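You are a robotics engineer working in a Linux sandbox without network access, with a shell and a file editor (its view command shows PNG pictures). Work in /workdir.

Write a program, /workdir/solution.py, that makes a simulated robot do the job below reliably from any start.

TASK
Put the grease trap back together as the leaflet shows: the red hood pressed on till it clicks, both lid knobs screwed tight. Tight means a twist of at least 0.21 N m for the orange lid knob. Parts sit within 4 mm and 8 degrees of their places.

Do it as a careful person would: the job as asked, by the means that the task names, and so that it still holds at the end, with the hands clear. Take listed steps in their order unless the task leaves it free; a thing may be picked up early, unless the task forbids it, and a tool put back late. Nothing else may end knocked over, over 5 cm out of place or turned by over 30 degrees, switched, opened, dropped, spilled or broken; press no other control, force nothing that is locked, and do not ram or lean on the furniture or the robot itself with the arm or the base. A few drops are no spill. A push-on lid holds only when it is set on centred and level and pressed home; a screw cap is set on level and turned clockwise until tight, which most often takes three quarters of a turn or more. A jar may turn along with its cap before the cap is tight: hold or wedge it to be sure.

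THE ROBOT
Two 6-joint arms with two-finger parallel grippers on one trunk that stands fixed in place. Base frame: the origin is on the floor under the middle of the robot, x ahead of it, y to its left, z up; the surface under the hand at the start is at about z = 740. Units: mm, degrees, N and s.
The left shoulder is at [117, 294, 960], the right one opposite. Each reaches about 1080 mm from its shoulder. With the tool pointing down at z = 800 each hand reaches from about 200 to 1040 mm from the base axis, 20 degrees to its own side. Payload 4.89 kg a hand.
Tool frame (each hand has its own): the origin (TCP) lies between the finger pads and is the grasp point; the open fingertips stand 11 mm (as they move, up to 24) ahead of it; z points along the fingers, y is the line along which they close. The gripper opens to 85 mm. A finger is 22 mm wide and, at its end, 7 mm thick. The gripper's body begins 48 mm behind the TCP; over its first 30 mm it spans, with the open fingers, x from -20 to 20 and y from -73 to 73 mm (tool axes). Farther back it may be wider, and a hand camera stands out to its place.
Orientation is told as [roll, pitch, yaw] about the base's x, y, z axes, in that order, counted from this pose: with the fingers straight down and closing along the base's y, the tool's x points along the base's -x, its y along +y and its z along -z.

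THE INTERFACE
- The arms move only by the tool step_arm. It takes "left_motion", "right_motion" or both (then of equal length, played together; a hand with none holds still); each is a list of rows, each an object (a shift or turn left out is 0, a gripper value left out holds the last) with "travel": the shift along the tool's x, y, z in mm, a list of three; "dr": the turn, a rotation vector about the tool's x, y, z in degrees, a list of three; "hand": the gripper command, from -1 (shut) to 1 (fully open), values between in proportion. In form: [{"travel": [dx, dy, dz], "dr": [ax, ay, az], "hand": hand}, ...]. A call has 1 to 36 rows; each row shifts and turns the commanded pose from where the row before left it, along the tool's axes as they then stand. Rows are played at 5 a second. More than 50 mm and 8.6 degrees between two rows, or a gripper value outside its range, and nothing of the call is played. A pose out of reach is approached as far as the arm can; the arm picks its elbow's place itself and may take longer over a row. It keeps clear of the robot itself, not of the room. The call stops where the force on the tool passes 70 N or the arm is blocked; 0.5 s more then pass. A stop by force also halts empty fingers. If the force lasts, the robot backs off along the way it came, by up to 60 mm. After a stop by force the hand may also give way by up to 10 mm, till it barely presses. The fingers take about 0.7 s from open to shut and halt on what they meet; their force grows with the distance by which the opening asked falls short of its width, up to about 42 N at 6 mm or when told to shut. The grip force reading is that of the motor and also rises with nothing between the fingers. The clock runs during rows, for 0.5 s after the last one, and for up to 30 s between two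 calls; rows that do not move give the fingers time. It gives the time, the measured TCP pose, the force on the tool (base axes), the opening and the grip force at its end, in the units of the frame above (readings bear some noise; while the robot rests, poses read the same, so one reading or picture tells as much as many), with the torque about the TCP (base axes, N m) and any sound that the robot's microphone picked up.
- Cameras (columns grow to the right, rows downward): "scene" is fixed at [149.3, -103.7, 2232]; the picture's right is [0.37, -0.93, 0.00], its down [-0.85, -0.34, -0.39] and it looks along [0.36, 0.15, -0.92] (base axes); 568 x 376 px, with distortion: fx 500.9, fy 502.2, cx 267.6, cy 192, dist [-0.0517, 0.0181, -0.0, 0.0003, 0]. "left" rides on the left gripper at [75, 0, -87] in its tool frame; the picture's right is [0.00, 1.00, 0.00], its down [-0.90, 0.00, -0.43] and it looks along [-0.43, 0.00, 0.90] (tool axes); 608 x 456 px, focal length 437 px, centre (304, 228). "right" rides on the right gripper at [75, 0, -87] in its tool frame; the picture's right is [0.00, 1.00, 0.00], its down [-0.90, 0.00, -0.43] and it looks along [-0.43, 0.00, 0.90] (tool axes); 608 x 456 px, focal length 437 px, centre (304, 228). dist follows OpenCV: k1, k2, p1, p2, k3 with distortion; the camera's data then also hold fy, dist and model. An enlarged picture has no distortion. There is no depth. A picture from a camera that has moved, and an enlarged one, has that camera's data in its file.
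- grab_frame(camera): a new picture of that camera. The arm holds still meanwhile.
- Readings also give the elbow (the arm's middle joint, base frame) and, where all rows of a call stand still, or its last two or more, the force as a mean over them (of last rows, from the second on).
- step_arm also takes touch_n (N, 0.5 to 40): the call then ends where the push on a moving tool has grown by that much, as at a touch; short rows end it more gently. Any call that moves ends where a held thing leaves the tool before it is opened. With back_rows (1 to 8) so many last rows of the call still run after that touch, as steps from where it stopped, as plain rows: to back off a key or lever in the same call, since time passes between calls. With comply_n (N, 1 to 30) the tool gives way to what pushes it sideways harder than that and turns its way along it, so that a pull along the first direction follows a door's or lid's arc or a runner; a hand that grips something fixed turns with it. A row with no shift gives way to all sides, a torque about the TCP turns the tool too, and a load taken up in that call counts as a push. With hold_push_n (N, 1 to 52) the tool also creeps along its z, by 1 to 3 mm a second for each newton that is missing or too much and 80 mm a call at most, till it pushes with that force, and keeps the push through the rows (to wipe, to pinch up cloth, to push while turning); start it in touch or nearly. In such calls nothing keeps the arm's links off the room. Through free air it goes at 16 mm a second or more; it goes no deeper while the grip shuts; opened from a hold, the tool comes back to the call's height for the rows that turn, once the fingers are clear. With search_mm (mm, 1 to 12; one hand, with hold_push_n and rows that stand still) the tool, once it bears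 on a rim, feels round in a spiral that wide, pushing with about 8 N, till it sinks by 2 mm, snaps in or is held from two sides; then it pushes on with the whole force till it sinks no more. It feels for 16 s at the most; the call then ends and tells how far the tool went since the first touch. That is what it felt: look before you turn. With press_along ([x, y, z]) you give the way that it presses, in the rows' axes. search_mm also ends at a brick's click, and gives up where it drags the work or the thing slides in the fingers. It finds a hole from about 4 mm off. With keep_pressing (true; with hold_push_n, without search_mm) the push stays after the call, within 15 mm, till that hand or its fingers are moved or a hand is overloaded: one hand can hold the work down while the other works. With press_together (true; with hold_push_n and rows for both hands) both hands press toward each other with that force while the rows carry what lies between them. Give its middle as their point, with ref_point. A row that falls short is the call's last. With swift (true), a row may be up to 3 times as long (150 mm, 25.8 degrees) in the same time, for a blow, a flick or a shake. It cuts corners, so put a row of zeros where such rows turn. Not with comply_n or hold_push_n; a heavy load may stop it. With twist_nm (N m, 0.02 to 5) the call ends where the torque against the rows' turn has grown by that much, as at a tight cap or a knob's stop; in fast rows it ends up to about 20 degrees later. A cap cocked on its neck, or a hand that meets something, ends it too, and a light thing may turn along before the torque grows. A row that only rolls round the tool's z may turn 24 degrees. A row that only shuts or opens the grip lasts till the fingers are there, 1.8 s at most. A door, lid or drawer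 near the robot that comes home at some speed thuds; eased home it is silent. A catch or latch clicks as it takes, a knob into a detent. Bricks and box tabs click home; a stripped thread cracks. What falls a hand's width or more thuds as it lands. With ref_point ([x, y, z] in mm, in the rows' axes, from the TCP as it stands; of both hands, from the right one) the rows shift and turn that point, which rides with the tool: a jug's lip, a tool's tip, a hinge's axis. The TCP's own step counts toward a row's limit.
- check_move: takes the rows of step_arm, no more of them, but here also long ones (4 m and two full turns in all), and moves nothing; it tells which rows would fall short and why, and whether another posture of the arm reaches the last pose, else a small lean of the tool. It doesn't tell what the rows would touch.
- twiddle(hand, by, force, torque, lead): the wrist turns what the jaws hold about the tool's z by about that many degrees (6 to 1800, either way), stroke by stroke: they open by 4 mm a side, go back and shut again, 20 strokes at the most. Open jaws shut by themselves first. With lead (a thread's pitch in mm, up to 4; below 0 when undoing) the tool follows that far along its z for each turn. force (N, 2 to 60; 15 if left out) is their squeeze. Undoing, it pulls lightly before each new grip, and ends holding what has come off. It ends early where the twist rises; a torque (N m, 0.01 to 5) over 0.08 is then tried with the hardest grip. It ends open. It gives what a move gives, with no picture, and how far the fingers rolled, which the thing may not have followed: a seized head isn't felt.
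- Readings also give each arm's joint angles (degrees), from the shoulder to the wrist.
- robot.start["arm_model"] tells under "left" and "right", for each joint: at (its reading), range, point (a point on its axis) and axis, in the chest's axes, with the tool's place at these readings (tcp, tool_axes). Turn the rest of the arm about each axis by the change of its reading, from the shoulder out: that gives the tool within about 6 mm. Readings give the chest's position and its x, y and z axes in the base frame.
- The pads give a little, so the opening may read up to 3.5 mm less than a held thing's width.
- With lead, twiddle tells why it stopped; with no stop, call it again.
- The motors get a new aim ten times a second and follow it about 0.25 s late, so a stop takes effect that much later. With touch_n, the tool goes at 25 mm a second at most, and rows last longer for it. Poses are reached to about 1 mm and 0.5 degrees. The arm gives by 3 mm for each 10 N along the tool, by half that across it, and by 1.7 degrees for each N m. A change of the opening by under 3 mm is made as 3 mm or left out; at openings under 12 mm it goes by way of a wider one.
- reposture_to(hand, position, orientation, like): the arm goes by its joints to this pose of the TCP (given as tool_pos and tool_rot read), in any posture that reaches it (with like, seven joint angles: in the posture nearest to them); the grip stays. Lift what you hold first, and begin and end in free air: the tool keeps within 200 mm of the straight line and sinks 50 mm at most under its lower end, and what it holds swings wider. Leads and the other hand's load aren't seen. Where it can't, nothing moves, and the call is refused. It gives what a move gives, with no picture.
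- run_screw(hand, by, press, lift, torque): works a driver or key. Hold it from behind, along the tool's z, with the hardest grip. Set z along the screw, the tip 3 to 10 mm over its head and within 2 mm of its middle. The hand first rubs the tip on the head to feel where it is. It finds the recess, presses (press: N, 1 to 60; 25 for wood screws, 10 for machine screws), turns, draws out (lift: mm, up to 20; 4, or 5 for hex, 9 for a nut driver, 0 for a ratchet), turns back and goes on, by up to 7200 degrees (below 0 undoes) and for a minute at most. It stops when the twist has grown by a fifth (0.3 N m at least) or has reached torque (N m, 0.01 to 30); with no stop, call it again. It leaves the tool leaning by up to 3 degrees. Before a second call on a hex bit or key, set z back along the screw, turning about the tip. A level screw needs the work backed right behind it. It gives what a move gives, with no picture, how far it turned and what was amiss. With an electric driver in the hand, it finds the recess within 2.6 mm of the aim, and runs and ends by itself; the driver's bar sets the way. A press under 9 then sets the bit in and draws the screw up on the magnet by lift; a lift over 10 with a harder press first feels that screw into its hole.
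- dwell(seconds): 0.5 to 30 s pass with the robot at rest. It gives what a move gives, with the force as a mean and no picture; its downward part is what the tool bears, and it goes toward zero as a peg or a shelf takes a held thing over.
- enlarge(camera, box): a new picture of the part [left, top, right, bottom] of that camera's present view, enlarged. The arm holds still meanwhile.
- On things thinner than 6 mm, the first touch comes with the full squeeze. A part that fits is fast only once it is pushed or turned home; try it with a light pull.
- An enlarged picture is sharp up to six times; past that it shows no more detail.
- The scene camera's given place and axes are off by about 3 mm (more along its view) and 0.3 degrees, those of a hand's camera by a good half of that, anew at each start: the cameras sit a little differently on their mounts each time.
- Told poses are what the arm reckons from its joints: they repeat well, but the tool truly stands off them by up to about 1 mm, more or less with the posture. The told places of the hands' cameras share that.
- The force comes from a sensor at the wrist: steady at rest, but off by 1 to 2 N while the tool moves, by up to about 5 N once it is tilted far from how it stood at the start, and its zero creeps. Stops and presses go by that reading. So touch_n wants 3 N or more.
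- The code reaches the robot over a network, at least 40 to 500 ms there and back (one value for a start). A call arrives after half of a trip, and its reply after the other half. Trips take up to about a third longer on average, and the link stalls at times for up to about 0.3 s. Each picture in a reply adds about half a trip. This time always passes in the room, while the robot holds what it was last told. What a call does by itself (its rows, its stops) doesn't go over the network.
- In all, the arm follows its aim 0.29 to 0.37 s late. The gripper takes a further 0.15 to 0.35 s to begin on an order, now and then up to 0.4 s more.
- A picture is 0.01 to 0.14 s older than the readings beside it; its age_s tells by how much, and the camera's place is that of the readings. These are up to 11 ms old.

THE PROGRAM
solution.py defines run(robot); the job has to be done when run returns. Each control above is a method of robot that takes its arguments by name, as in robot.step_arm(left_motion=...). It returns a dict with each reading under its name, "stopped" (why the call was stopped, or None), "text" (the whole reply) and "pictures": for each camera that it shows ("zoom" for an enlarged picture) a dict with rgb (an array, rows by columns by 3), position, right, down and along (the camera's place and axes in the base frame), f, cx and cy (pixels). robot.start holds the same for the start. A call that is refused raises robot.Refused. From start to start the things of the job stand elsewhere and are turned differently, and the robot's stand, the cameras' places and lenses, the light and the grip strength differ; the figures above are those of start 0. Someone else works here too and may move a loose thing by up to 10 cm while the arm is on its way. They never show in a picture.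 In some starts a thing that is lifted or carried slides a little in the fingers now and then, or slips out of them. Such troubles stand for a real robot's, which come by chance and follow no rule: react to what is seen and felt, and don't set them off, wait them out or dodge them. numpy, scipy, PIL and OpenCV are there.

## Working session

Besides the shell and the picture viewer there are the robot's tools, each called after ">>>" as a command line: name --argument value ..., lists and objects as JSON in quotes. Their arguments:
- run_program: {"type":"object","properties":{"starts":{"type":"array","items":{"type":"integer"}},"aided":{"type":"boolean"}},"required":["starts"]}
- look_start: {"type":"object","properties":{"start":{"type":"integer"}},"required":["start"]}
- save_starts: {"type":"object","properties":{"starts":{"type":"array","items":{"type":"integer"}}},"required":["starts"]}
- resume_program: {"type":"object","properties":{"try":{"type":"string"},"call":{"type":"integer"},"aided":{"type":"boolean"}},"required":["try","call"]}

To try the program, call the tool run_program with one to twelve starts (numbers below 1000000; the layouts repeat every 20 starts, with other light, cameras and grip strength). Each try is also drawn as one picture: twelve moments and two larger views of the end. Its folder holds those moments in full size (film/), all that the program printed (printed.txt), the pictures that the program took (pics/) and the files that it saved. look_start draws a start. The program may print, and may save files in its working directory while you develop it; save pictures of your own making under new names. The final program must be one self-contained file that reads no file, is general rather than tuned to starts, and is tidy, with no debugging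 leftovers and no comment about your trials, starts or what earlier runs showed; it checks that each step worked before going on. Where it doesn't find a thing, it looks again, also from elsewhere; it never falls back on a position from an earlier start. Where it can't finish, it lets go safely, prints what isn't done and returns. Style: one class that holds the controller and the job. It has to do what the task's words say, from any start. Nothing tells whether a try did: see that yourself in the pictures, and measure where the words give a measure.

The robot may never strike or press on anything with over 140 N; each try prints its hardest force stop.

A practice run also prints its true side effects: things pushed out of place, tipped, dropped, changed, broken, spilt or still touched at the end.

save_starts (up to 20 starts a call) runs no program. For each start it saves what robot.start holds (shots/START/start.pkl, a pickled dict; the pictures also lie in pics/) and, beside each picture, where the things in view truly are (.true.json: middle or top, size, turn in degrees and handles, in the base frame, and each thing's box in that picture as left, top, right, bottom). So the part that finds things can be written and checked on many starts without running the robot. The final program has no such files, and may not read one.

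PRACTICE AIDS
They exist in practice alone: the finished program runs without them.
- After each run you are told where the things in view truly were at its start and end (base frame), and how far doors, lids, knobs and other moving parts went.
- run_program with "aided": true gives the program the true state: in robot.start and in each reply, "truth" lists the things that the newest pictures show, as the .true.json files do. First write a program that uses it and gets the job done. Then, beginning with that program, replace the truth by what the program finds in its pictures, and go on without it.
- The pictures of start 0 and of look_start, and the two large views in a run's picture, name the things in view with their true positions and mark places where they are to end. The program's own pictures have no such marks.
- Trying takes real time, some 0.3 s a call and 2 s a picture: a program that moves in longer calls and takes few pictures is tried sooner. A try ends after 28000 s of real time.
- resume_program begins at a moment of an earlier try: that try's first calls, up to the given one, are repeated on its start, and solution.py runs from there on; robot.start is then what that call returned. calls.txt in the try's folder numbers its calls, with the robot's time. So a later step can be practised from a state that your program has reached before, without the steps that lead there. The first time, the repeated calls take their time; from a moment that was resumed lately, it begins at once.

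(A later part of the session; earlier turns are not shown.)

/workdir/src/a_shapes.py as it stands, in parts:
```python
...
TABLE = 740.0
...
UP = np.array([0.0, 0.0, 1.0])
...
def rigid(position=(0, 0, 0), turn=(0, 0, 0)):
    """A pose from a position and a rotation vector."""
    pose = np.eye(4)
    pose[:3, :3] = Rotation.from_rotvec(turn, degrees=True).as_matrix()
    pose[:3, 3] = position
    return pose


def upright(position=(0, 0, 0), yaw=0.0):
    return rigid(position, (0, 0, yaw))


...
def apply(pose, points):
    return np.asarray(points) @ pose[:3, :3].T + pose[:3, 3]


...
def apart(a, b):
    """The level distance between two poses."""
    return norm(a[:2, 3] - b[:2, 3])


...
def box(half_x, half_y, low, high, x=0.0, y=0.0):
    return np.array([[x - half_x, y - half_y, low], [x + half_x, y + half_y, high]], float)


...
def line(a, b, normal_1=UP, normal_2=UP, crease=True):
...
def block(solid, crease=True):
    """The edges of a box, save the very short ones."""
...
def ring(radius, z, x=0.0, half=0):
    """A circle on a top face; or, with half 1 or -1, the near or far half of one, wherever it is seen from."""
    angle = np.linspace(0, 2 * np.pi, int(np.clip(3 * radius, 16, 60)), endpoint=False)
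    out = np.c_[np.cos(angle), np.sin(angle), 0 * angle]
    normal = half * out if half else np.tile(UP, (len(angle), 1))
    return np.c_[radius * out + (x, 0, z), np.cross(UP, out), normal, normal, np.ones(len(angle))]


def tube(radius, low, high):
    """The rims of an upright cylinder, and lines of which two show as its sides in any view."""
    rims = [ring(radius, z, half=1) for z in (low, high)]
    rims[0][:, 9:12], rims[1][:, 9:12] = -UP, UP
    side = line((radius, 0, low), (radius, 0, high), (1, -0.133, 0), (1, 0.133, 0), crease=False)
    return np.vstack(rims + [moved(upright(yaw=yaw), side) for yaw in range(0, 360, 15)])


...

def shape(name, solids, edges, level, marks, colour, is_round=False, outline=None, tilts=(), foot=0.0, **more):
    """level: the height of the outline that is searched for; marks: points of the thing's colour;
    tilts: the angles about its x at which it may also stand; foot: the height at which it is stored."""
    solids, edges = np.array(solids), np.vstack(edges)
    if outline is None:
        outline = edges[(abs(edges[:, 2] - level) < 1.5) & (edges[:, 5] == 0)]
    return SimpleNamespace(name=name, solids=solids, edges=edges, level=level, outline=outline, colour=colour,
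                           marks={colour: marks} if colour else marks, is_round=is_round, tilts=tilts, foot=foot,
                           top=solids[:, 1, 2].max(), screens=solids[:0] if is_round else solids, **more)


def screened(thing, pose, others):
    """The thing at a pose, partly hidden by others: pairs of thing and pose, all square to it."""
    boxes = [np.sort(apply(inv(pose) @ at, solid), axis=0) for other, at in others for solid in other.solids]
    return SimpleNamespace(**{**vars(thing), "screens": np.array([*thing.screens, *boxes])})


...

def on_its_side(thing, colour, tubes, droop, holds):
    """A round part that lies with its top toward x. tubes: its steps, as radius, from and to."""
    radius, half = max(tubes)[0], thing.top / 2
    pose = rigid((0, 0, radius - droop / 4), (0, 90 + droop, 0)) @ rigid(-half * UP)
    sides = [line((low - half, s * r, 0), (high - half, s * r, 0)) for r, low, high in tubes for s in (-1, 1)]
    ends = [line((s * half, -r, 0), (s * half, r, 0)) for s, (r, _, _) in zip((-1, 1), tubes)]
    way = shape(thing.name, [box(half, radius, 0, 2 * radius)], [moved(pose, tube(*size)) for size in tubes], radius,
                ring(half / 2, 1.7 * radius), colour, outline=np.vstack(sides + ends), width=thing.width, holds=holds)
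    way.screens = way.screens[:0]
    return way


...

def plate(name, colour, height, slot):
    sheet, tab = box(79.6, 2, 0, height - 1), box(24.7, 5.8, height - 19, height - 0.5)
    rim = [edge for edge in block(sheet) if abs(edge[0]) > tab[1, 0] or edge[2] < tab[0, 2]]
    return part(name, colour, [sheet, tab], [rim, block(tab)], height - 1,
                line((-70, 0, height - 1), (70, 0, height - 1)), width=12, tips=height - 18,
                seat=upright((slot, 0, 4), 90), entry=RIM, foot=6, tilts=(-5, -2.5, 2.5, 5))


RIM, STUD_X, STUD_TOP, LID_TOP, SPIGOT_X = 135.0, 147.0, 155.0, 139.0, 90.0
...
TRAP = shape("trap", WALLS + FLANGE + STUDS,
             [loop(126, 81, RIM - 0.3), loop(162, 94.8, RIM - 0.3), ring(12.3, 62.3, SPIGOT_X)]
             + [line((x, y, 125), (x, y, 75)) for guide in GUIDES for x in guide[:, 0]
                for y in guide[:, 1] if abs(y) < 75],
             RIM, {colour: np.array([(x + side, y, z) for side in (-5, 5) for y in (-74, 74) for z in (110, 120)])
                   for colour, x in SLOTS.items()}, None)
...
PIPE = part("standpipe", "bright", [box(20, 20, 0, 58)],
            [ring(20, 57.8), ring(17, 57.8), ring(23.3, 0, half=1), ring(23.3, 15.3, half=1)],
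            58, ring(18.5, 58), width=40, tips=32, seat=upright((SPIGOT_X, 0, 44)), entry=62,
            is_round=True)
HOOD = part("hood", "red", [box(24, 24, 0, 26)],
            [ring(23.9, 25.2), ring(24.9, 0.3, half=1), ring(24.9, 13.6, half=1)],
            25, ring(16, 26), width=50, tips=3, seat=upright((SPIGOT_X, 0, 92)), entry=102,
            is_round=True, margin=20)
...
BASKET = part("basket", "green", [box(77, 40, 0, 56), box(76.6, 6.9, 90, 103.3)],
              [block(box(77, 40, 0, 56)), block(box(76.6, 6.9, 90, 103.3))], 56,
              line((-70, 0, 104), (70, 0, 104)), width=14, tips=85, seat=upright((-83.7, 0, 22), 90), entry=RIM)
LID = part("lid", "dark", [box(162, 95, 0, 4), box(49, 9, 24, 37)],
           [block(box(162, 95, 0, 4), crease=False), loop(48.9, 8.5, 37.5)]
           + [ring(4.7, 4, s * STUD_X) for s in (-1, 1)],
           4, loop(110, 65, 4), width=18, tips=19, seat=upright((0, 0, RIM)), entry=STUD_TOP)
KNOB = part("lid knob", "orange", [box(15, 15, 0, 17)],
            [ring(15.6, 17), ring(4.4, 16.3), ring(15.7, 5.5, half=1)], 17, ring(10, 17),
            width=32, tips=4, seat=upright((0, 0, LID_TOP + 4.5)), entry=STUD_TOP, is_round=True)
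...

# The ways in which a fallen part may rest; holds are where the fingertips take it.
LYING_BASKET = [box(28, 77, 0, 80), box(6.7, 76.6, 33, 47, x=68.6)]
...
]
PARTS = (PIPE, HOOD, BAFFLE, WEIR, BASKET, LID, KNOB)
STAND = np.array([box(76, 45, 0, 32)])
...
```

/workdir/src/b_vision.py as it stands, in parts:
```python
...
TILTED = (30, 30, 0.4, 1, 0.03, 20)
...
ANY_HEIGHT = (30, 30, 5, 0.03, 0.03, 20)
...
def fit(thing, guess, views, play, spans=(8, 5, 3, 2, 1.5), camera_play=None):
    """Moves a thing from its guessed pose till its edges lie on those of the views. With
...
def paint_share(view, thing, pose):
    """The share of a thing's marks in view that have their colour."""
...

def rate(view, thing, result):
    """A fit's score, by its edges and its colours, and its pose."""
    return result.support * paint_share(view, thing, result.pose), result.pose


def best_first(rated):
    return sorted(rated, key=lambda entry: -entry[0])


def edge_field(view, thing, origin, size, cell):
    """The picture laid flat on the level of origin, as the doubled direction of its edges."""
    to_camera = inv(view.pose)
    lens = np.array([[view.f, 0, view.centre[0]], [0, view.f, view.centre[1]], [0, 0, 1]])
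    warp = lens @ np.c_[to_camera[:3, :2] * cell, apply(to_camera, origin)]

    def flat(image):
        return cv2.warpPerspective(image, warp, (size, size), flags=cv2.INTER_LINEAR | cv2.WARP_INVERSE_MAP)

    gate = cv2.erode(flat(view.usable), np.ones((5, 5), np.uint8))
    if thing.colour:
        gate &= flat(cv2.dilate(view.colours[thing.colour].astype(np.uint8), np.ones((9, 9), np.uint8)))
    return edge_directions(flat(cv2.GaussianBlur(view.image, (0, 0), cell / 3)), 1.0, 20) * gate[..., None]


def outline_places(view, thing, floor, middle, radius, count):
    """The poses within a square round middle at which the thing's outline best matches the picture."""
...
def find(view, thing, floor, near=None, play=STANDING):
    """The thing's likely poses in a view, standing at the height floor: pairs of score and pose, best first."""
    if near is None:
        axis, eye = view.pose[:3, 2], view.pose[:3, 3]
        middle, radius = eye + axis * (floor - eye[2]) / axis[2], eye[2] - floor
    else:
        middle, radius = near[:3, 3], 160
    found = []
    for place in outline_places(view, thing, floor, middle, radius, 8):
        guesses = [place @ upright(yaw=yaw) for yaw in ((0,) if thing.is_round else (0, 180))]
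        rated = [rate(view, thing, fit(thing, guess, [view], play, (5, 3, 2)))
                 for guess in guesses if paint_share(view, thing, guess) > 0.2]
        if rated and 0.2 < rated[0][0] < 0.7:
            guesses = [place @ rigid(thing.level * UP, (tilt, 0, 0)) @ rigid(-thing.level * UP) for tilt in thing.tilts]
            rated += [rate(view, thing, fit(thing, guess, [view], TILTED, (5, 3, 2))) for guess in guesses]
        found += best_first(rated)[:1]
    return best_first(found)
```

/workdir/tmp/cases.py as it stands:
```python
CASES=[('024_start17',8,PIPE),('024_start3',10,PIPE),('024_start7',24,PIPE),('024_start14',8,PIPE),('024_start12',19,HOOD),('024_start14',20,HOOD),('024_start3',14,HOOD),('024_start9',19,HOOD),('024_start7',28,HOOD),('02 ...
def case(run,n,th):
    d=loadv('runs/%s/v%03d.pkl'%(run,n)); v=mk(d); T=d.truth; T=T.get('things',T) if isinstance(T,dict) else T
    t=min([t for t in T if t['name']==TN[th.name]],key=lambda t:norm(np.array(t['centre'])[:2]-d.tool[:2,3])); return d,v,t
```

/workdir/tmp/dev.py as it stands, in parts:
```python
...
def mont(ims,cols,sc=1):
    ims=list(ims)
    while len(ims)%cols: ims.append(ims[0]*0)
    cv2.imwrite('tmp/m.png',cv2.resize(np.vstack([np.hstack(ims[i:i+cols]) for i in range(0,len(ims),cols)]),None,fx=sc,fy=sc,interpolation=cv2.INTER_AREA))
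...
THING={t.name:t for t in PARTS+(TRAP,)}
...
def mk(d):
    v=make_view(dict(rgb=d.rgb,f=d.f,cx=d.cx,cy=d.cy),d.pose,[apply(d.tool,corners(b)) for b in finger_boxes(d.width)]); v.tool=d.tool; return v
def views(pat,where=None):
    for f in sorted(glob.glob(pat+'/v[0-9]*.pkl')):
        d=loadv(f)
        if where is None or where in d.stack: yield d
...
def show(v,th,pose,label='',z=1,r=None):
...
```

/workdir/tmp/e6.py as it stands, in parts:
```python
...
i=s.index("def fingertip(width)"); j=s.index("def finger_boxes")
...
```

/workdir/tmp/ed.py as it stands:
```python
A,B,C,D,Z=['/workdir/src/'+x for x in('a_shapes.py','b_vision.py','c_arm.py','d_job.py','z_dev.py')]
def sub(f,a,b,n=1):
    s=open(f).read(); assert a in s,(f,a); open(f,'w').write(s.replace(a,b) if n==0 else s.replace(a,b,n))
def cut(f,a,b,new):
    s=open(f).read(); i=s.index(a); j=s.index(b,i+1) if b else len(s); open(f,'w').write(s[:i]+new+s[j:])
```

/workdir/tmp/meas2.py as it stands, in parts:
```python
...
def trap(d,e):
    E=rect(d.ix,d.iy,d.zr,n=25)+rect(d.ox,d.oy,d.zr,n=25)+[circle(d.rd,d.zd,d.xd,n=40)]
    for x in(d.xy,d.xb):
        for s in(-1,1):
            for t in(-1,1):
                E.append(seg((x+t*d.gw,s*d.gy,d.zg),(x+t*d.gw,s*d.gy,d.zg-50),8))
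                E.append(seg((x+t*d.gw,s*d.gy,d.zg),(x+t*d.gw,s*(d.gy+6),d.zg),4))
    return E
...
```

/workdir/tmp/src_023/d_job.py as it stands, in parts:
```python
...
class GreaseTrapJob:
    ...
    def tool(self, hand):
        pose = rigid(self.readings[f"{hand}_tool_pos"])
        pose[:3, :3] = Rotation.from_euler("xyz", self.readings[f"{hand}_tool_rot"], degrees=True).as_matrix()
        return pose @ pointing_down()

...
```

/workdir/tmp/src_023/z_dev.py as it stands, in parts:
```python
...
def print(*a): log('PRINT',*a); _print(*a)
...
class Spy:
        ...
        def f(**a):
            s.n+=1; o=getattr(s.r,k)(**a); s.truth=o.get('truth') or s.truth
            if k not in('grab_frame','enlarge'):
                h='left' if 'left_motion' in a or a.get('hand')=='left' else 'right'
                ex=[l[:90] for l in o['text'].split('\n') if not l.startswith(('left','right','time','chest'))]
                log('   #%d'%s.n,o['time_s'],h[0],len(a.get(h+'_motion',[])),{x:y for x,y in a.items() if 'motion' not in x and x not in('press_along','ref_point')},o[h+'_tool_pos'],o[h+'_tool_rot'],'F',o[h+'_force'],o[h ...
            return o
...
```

View /workdir/tmp/m.png

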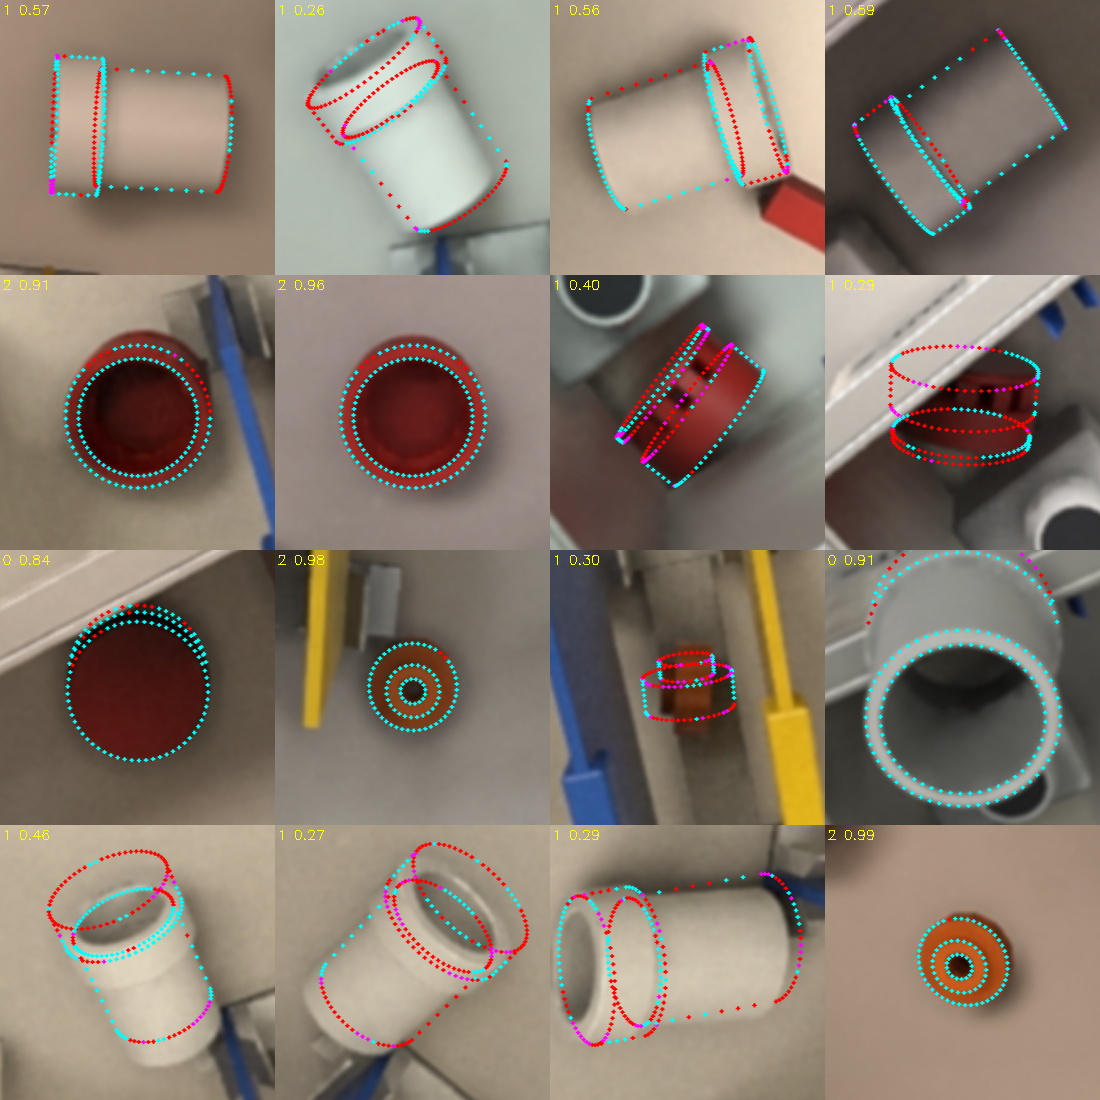

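```bash
cd /workdir && grep -n "LYING" -A6 tmp/src_023/a_shapes.py | head -30; cat > tmp/e9.py <<'EOF'
exec(open('/workdir/tmp/ed.py').read())
cut(A,'def tube(','def shape(','''def lathed(rims):
    """The edges of a round body from its rims (radius and height); of its many side lines, two show in any view."""
    rings = [ring(radius, z, half=1) for radius, z in rims]
    rings[0][:, 9:12], rings[-1][:, 9:12] = -UP, UP
    sides = np.vstack([line((min(r, s), 0, low), (min(r, s), 0, high), (1, -0.133, 0), (1, 0.133, 0), crease=False)
                       for (r, low), (s, high) in zip(rims, rims[1:])])
    return np.vstack(rings + [moved(upright(yaw=yaw), sides) for yaw in range(0, 360, 15)])


def moved(pose, edges):
    directions = edges[:, 3:12].reshape(-1, 3) @ pose[:3, :3].T
    return np.c_[apply(pose, edges[:, :3]), directions.reshape(-1, 9), edges[:, 12]]


''')
cut(A,'def shape(','def screened(','''def shape(name, solids, edges, level, marks, colour, is_round=False, outline=None, variants=(), foot=0.0, **more):
    """level: the height of the outline that is searched for; marks: points of the thing's colour;
    variants: other poses to try round a poor match; foot: the height at which it is stored."""
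    solids, edges = np.array(solids), np.vstack(edges)
    if outline is None:
        outline = edges[(abs(edges[:, 2] - level) < 1.5) & (edges[:, 5] == 0)]
    return SimpleNamespace(name=name, solids=solids, edges=edges, level=level, outline=outline, colour=colour,
                           marks={colour: marks} if colour else marks, is_round=is_round, variants=variants, foot=foot,
                           top=solids[:, 1, 2].max(), screens=solids[:0] if is_round else solids, **more)


''')
cut(A,'def on_its_side(','def plate(','''def fallen(then, colour, solids, edges, level, marks, holds, width=None, **more):
    """A way in which a fallen part may rest. then: the way it rests after a quarter turn that
    brings its x up; holds: where the fingertips take it for that turn."""
    return shape(then.name, solids, edges, level, marks, colour, then=then, holds=holds, width=width or then.width,
                 tips=0, **more)


def on_its_side(thing, colour, rims, droop, holds):
    radius, half = max(rims)[0], thing.top / 2
    pose = rigid((0, 0, radius - droop / 4), (0, 90 + droop, 0)) @ rigid(-half * UP)
    outline = [line((low - half, side * min(r, s), 0), (high - half, side * min(r, s), 0))
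               for (r, low), (s, high) in zip(rims, rims[1:]) for side in (-1, 1)]
    outline += [line((z - half, -r, 0), (z - half, r, 0)) for r, z in (rims[0], rims[-1])]
    way = fallen(thing, colour, [box(half, radius, 0, 2 * radius)], [moved(pose, lathed(rims))], radius,
                 ring(half / 2, 1.7 * radius), holds, outline=np.vstack(outline),
                 variants=[rigid((x * half, 0, 0)) for x in (-0.4, -0.2, 0.2, 0.4)])
    way.screens = way.screens[:0]
    return way


''')
sub(A,'''entry=RIM, foot=6, tilts=(-5, -2.5, 2.5, 5))''','''entry=RIM, foot=6,
                variants=[rigid(height * UP, (tilt, 0, 0)) @ rigid(-height * UP) for tilt in (-5, -2.5, 2.5, 5)])''')
cut(A,'# The ways in which a fallen','PARTS = (','''LYING_PIPE = on_its_side(PIPE, "pale", [(23.3, 0), (23.3, 15.3), (20, 58)], 5, [(0, 0, 15)])
LYING_HOOD = on_its_side(HOOD, "red", [(24.9, 0), (24.9, 13.6), (23.9, 25.5)], 4, [(-1, 0, 20)])
LYING_KNOB = on_its_side(KNOB, "orange", [(9.3, 0), (15.6, 5.5), (15.6, 17)], 0, [(1, 0, 11.5)])
BASKET_SIDE = [box(28, 77, 0, 80), box(6.7, 76.6, 33, 47, x=68.6)]
FALLEN = [
    LYING_PIPE, LYING_HOOD, LYING_KNOB,
    fallen(LYING_HOOD, "red", HOOD.solids, [ring(24.9, 26), ring(20.5, 26)], 26, ring(22.5, 26),
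           [(-3, 0, 13)], is_round=True),
    fallen(LYING_KNOB, "orange", KNOB.solids, [ring(15.6, 11.5), ring(9.3, 17), ring(4.4, 17)], 11.5, ring(7, 17),
           [(-1, 0, 7.5)], is_round=True),
    fallen(BASKET, "green", BASKET_SIDE, [block(solid) for solid in BASKET_SIDE], 80,
           line((68.6, -70, 47), (68.6, 70, 47)), [(29.5, -74, 33), (29.5, 74, 33)], width=6),
]
''')
cut(B,'    found = []\n    for place in outline_places',None,'''    found = []
    for place in outline_places(view, thing, floor, middle, radius, 8):
        for guess in [place] if thing.is_round else [place, place @ upright(yaw=180)]:
            if paint_share(view, thing, guess) > 0.2:
                rated = [rate(view, thing, fit(thing, guess, [view], play, (5, 3, 2)))]
                if 0.15 < rated[0].score < 0.7:
                    rated += [rate(view, thing, fit(thing, guess @ variant, [view], TILTED, (5, 3, 2)))
                              for variant in thing.variants]
                found += rated
    return best_first(found)
''')
cut(B,'def rate(','def edge_field','''def rate(view, thing, result):
    """A sighting: the thing, its fitted pose and a score by its edges and its colours."""
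    score = result.support * paint_share(view, thing, result.pose)
    return SimpleNamespace(thing=thing, pose=result.pose, score=score)


def best_first(sightings):
    """The best sighting at each place, in the order of their scores."""
    kept = []
    for sighting in sorted(sightings, key=lambda sighting: -sighting.score):
        if all(apart(sighting.pose, better.pose) > 15 for better in kept):
            kept.append(sighting)
    return kept


''')
sub(B,'''    """The thing's likely poses in a view, standing at the height floor: pairs of score and pose, best first."""''','''    """Sightings of a thing that stands at the height floor, best first."""''')
EOF
python3 tmp/e9.py && cat > tmp/q20.py <<'EOF'
exec(open('tmp/dev.py').read()); exec(open('tmp/cases.py').read())
ims=[]
for c in CASES:
    d,v,t=case(*c); th=c[2]; fl=740; res=[]
    if t['foot_top_z'][0]>800: fl=740+LID_TOP
    for k,w in enumerate([th]+[w for w in FALLEN if w.name==th.name]):
        t0=time.time(); f=find(v,w,fl,rigid(t['centre']),ANY_HEIGHT); 
        res.append((round(float(f[0].score),2),k,round(float(norm(f[0].pose[:2,3]-t['centre'][:2])),1),round(float(f[0].pose[2,3]-740),1),round(time.time()-t0,1),w,f[0].pose) if f else (0,k,0,0,0,w,None))
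    print(c[:2],th.name,t['tilt'],t['foot_top_z'][0],[r[:5] for r in res]); b=res[0 if t['tilt']<10 else 1 if t['tilt']<120 else 2]
    if b[6] is not None and 10<t['tilt']<120: ims.append(show(v,b[5],b[6],'%d %.2f'%(b[1],b[0]),z=2.5,r=55))
mont(ims,4)
EOF
python3 tmp/q20.py
```

```text
215:LYING_BOXES = [box(28, 77, 0, 80), box(6.7, 76.6, 33, 47, x=68.6)]
216:LYING = {"basket": lying("basket", "green", LYING_BOXES, map(block, LYING_BOXES), 80, line((68.6, -70, 47), (68.6, 70, 47)),
217-                         width=6, holds=[(33.5, side * 74, 40) for side in (-1, 1)], depth=8)}
218-PARTS = (PIPE, HOOD, BAFFLE, WEIR, BASKET, LID, KNOB)
219-STAND = np.array([box(76, 45, 0, 32)])
220-FINGER_HALF_WIDTH = 11.0
221-
222-
('024_start17', 8) standpipe 95 729.0 [(0.28, 0, 135.9, 1.1, 0.0), (0.79, 1, 3.7, -8.2, 0.3)]
('024_start3', 10) standpipe 95 730.0 [(0.1, 0, 52.4, 1.9, 0.0), (0.61, 1, 1.2, 0.0, 0.2)]
('024_start7', 24) standpipe 95 727.0 [(0.07, 0, 137.4, -5.8, 0.0), (0.69, 1, 2.5, -3.8, 0.4)]
('024_start14', 8) standpipe 95 732.0 [(0.41, 0, 78.5, -0.5, 0.0), (0.63, 1, 3.1, 0.2, 0.3)]
('024_start12', 19) hood 171 738.0 [(0.65, 0, 2.5, 0.2, 0.0), (0.28, 1, 9.4, 0.0, 0.1), (0.9, 2, 1.7, -2.3, 0.0)]
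('024_start14', 20) hood 180 740.0 [(0.49, 0, 1.6, -8.5, 0.0), (0.4, 1, 10.0, -0.0, 0.1), (0.96, 2, 1.6, 2.3, 0.0)]
('024_start3', 14) hood 95 733.0 [(0.25, 0, 8.1, 5.0, 0.0), (0.52, 1, 1.3, 0.0, 0.1), (0.15, 2, 5.3, 2.6, 0.0)]
('024_start9', 19) hood 92 734.0 [(0.2, 0, 17.3, -0.6, 0.0), (0.48, 1, 1.7, 0.0, 0.1), (0, 2, 0, 0, 0)]
('024_start7', 28) hood 0 744.0 [(0.79, 0, 3.5, 5.5, 0.0), (0.34, 1, 4.0, -0.0, 0.2), (0.57, 2, 5.4, 6.3, 0.0)]
('024_start9', 8) lid knob 180 740.0 [(0.94, 0, 1.6, -4.3, 0.0), (0.4, 1, 5.2, 0.0, 0.1), (0.97, 2, 1.3, -2.3, 0.0)]
('024_start12', 8) lid knob 90 741.0 [(0.3, 0, 7.6, -5.5, 0.0), (0.4, 1, 3.9, 0.0, 0.1), (0.33, 2, 7.8, -2.7, 0.0)]
('024_start16', 10) standpipe 0 875.0 [(0.93, 0, 0.6, 136.9, 0.0), (0.17, 1, 143.3, 143.9, 0.2)]
('022_start12', 4) standpipe 95 727.0 [(0.21, 0, 34.8, 0.6, 0.0), (0.89, 1, 1.8, -0.1, 0.4)]
('022_start12', 5) standpipe 95 727.0 [(0.19, 0, 40.9, 0.9, 0.0), (0.9, 1, 0.6, -0.0, 0.3)]
('022_start12', 6) standpipe 95 727.0 [(0.18, 0, 219.4, -1.8, 0.0), (0.87, 1, 2.0, -0.0, 0.4)]
('022_start17', 22) lid knob 180 740.0 [(0.85, 0, 2.5, -8.2, 0.0), (0.43, 1, 8.0, -0.0, 0.1), (1.0, 2, 2.7, -5.3, 0.0)]
```

View /workdir/tmp/m.png

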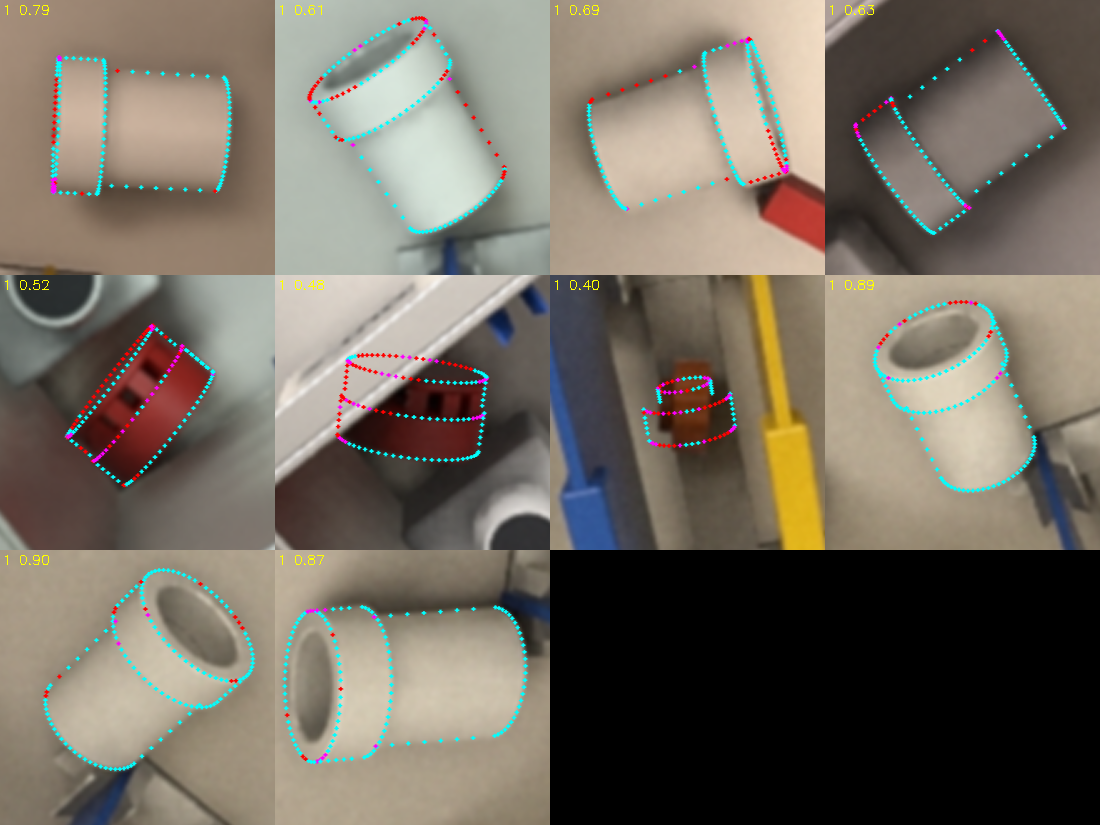

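```bash
cd /workdir && cat > tmp/q23.py <<'EOF'
exec(open('tmp/dev.py').read())
from multiprocessing import Pool
cv2.setNumThreads(1)
def job(run):
    out=[]; ds=list(views(run))
    for d in ds:
        todo=[i for i in d.items if i[2] is None]
        if not todo: continue
        n,p,_=todo[0]
        if 'sight_source' in d.stack and n in('lid knob','hood','standpipe','basket'):
            v=mk(d); th=THING[n]; row=[]
            for w in [th]+[w for w in FALLEN if w.name==n]:
                f=find(v,w,TABLE,p); row.append(f[0].score if f else 0)
            out.append((n+(' close' if d.tool[2,3]<900 else ' far'),row))
        if 'sits' in d.stack and n in('basket','lid'):
            v=mk(d); put=[(THING[a],c) for a,b,c in d.items if c is not None]
            around=[(t,at) for t,at in [(TRAP,np.eye(4))]+put if not t.is_round]
            th=screened(LID,LID.seat,around); r=fit(th,d.trap@LID.seat,[v],ANY_HEIGHT,(4,3,2,1.5)); s=rate(v,th,r)
            out.append(('lid model after '+n,[s.score,r.support,(inv(d.trap@LID.seat)@s.pose)[2,3]]))
    return out
with Pool(2) as P: R=sum(P.map(job,sorted(glob.glob('runs/023_start*'))),[])
for k in sorted({r[0] for r in R}):
    a=np.array([r[1] for r in R if r[0]==k]); print(k,len(a),'min',a.min(0).round(2),'median',np.median(a,0).round(2),'max',a.max(0).round(2), 'least lead',(a[:,0]-a[:,1:].max(1)).min().round(2))
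EOF
time python3 tmp/q23.py
```

```text
basket close 11 min [0.55 0.  ] median [0.71 0.13] max [0.9  0.23] least lead 0.39
basket far 11 min [0.81 0.1 ] median [0.84 0.2 ] max [0.89 0.31] least lead 0.53
hood close 12 min [0.77 0.09 0.22] median [0.92 0.13 0.28] max [0.97 0.26 0.33] least lead 0.48
hood far 13 min [0.8  0.16 0.18] median [0.85 0.23 0.33] max [0.94 0.34 0.42] least lead 0.41
lid knob close 20 min [0.93 0.12 0.17] median [0.96 0.15 0.23] max [0.99 0.26 0.34] least lead 0.63
lid knob far 21 min [0. 0. 0.] median [0.96 0.27 0.56] max [1.   0.39 0.6 ] least lead 0.0
lid model after basket 10 min [ 0.19  0.23 -7.08] median [ 0.27  0.43 -4.96] max [ 0.36  0.55 -0.66] least lead -0.25
lid model after lid 10 min [ 0.74  0.74 -1.03] median [ 0.86  0.86 -0.32] max [ 0.93  0.93 -0.08] least lead 0.0
standpipe close 12 min [0.73 0.1 ] median [0.85 0.14] max [0.94 0.24] least lead 0.51
standpipe far 13 min [0.11 0.21] median [0.96 0.28] max [0.99 0.43] least lead -0.12
real	0m15.410s
user	0m28.018s
sys	0m0.622s
```

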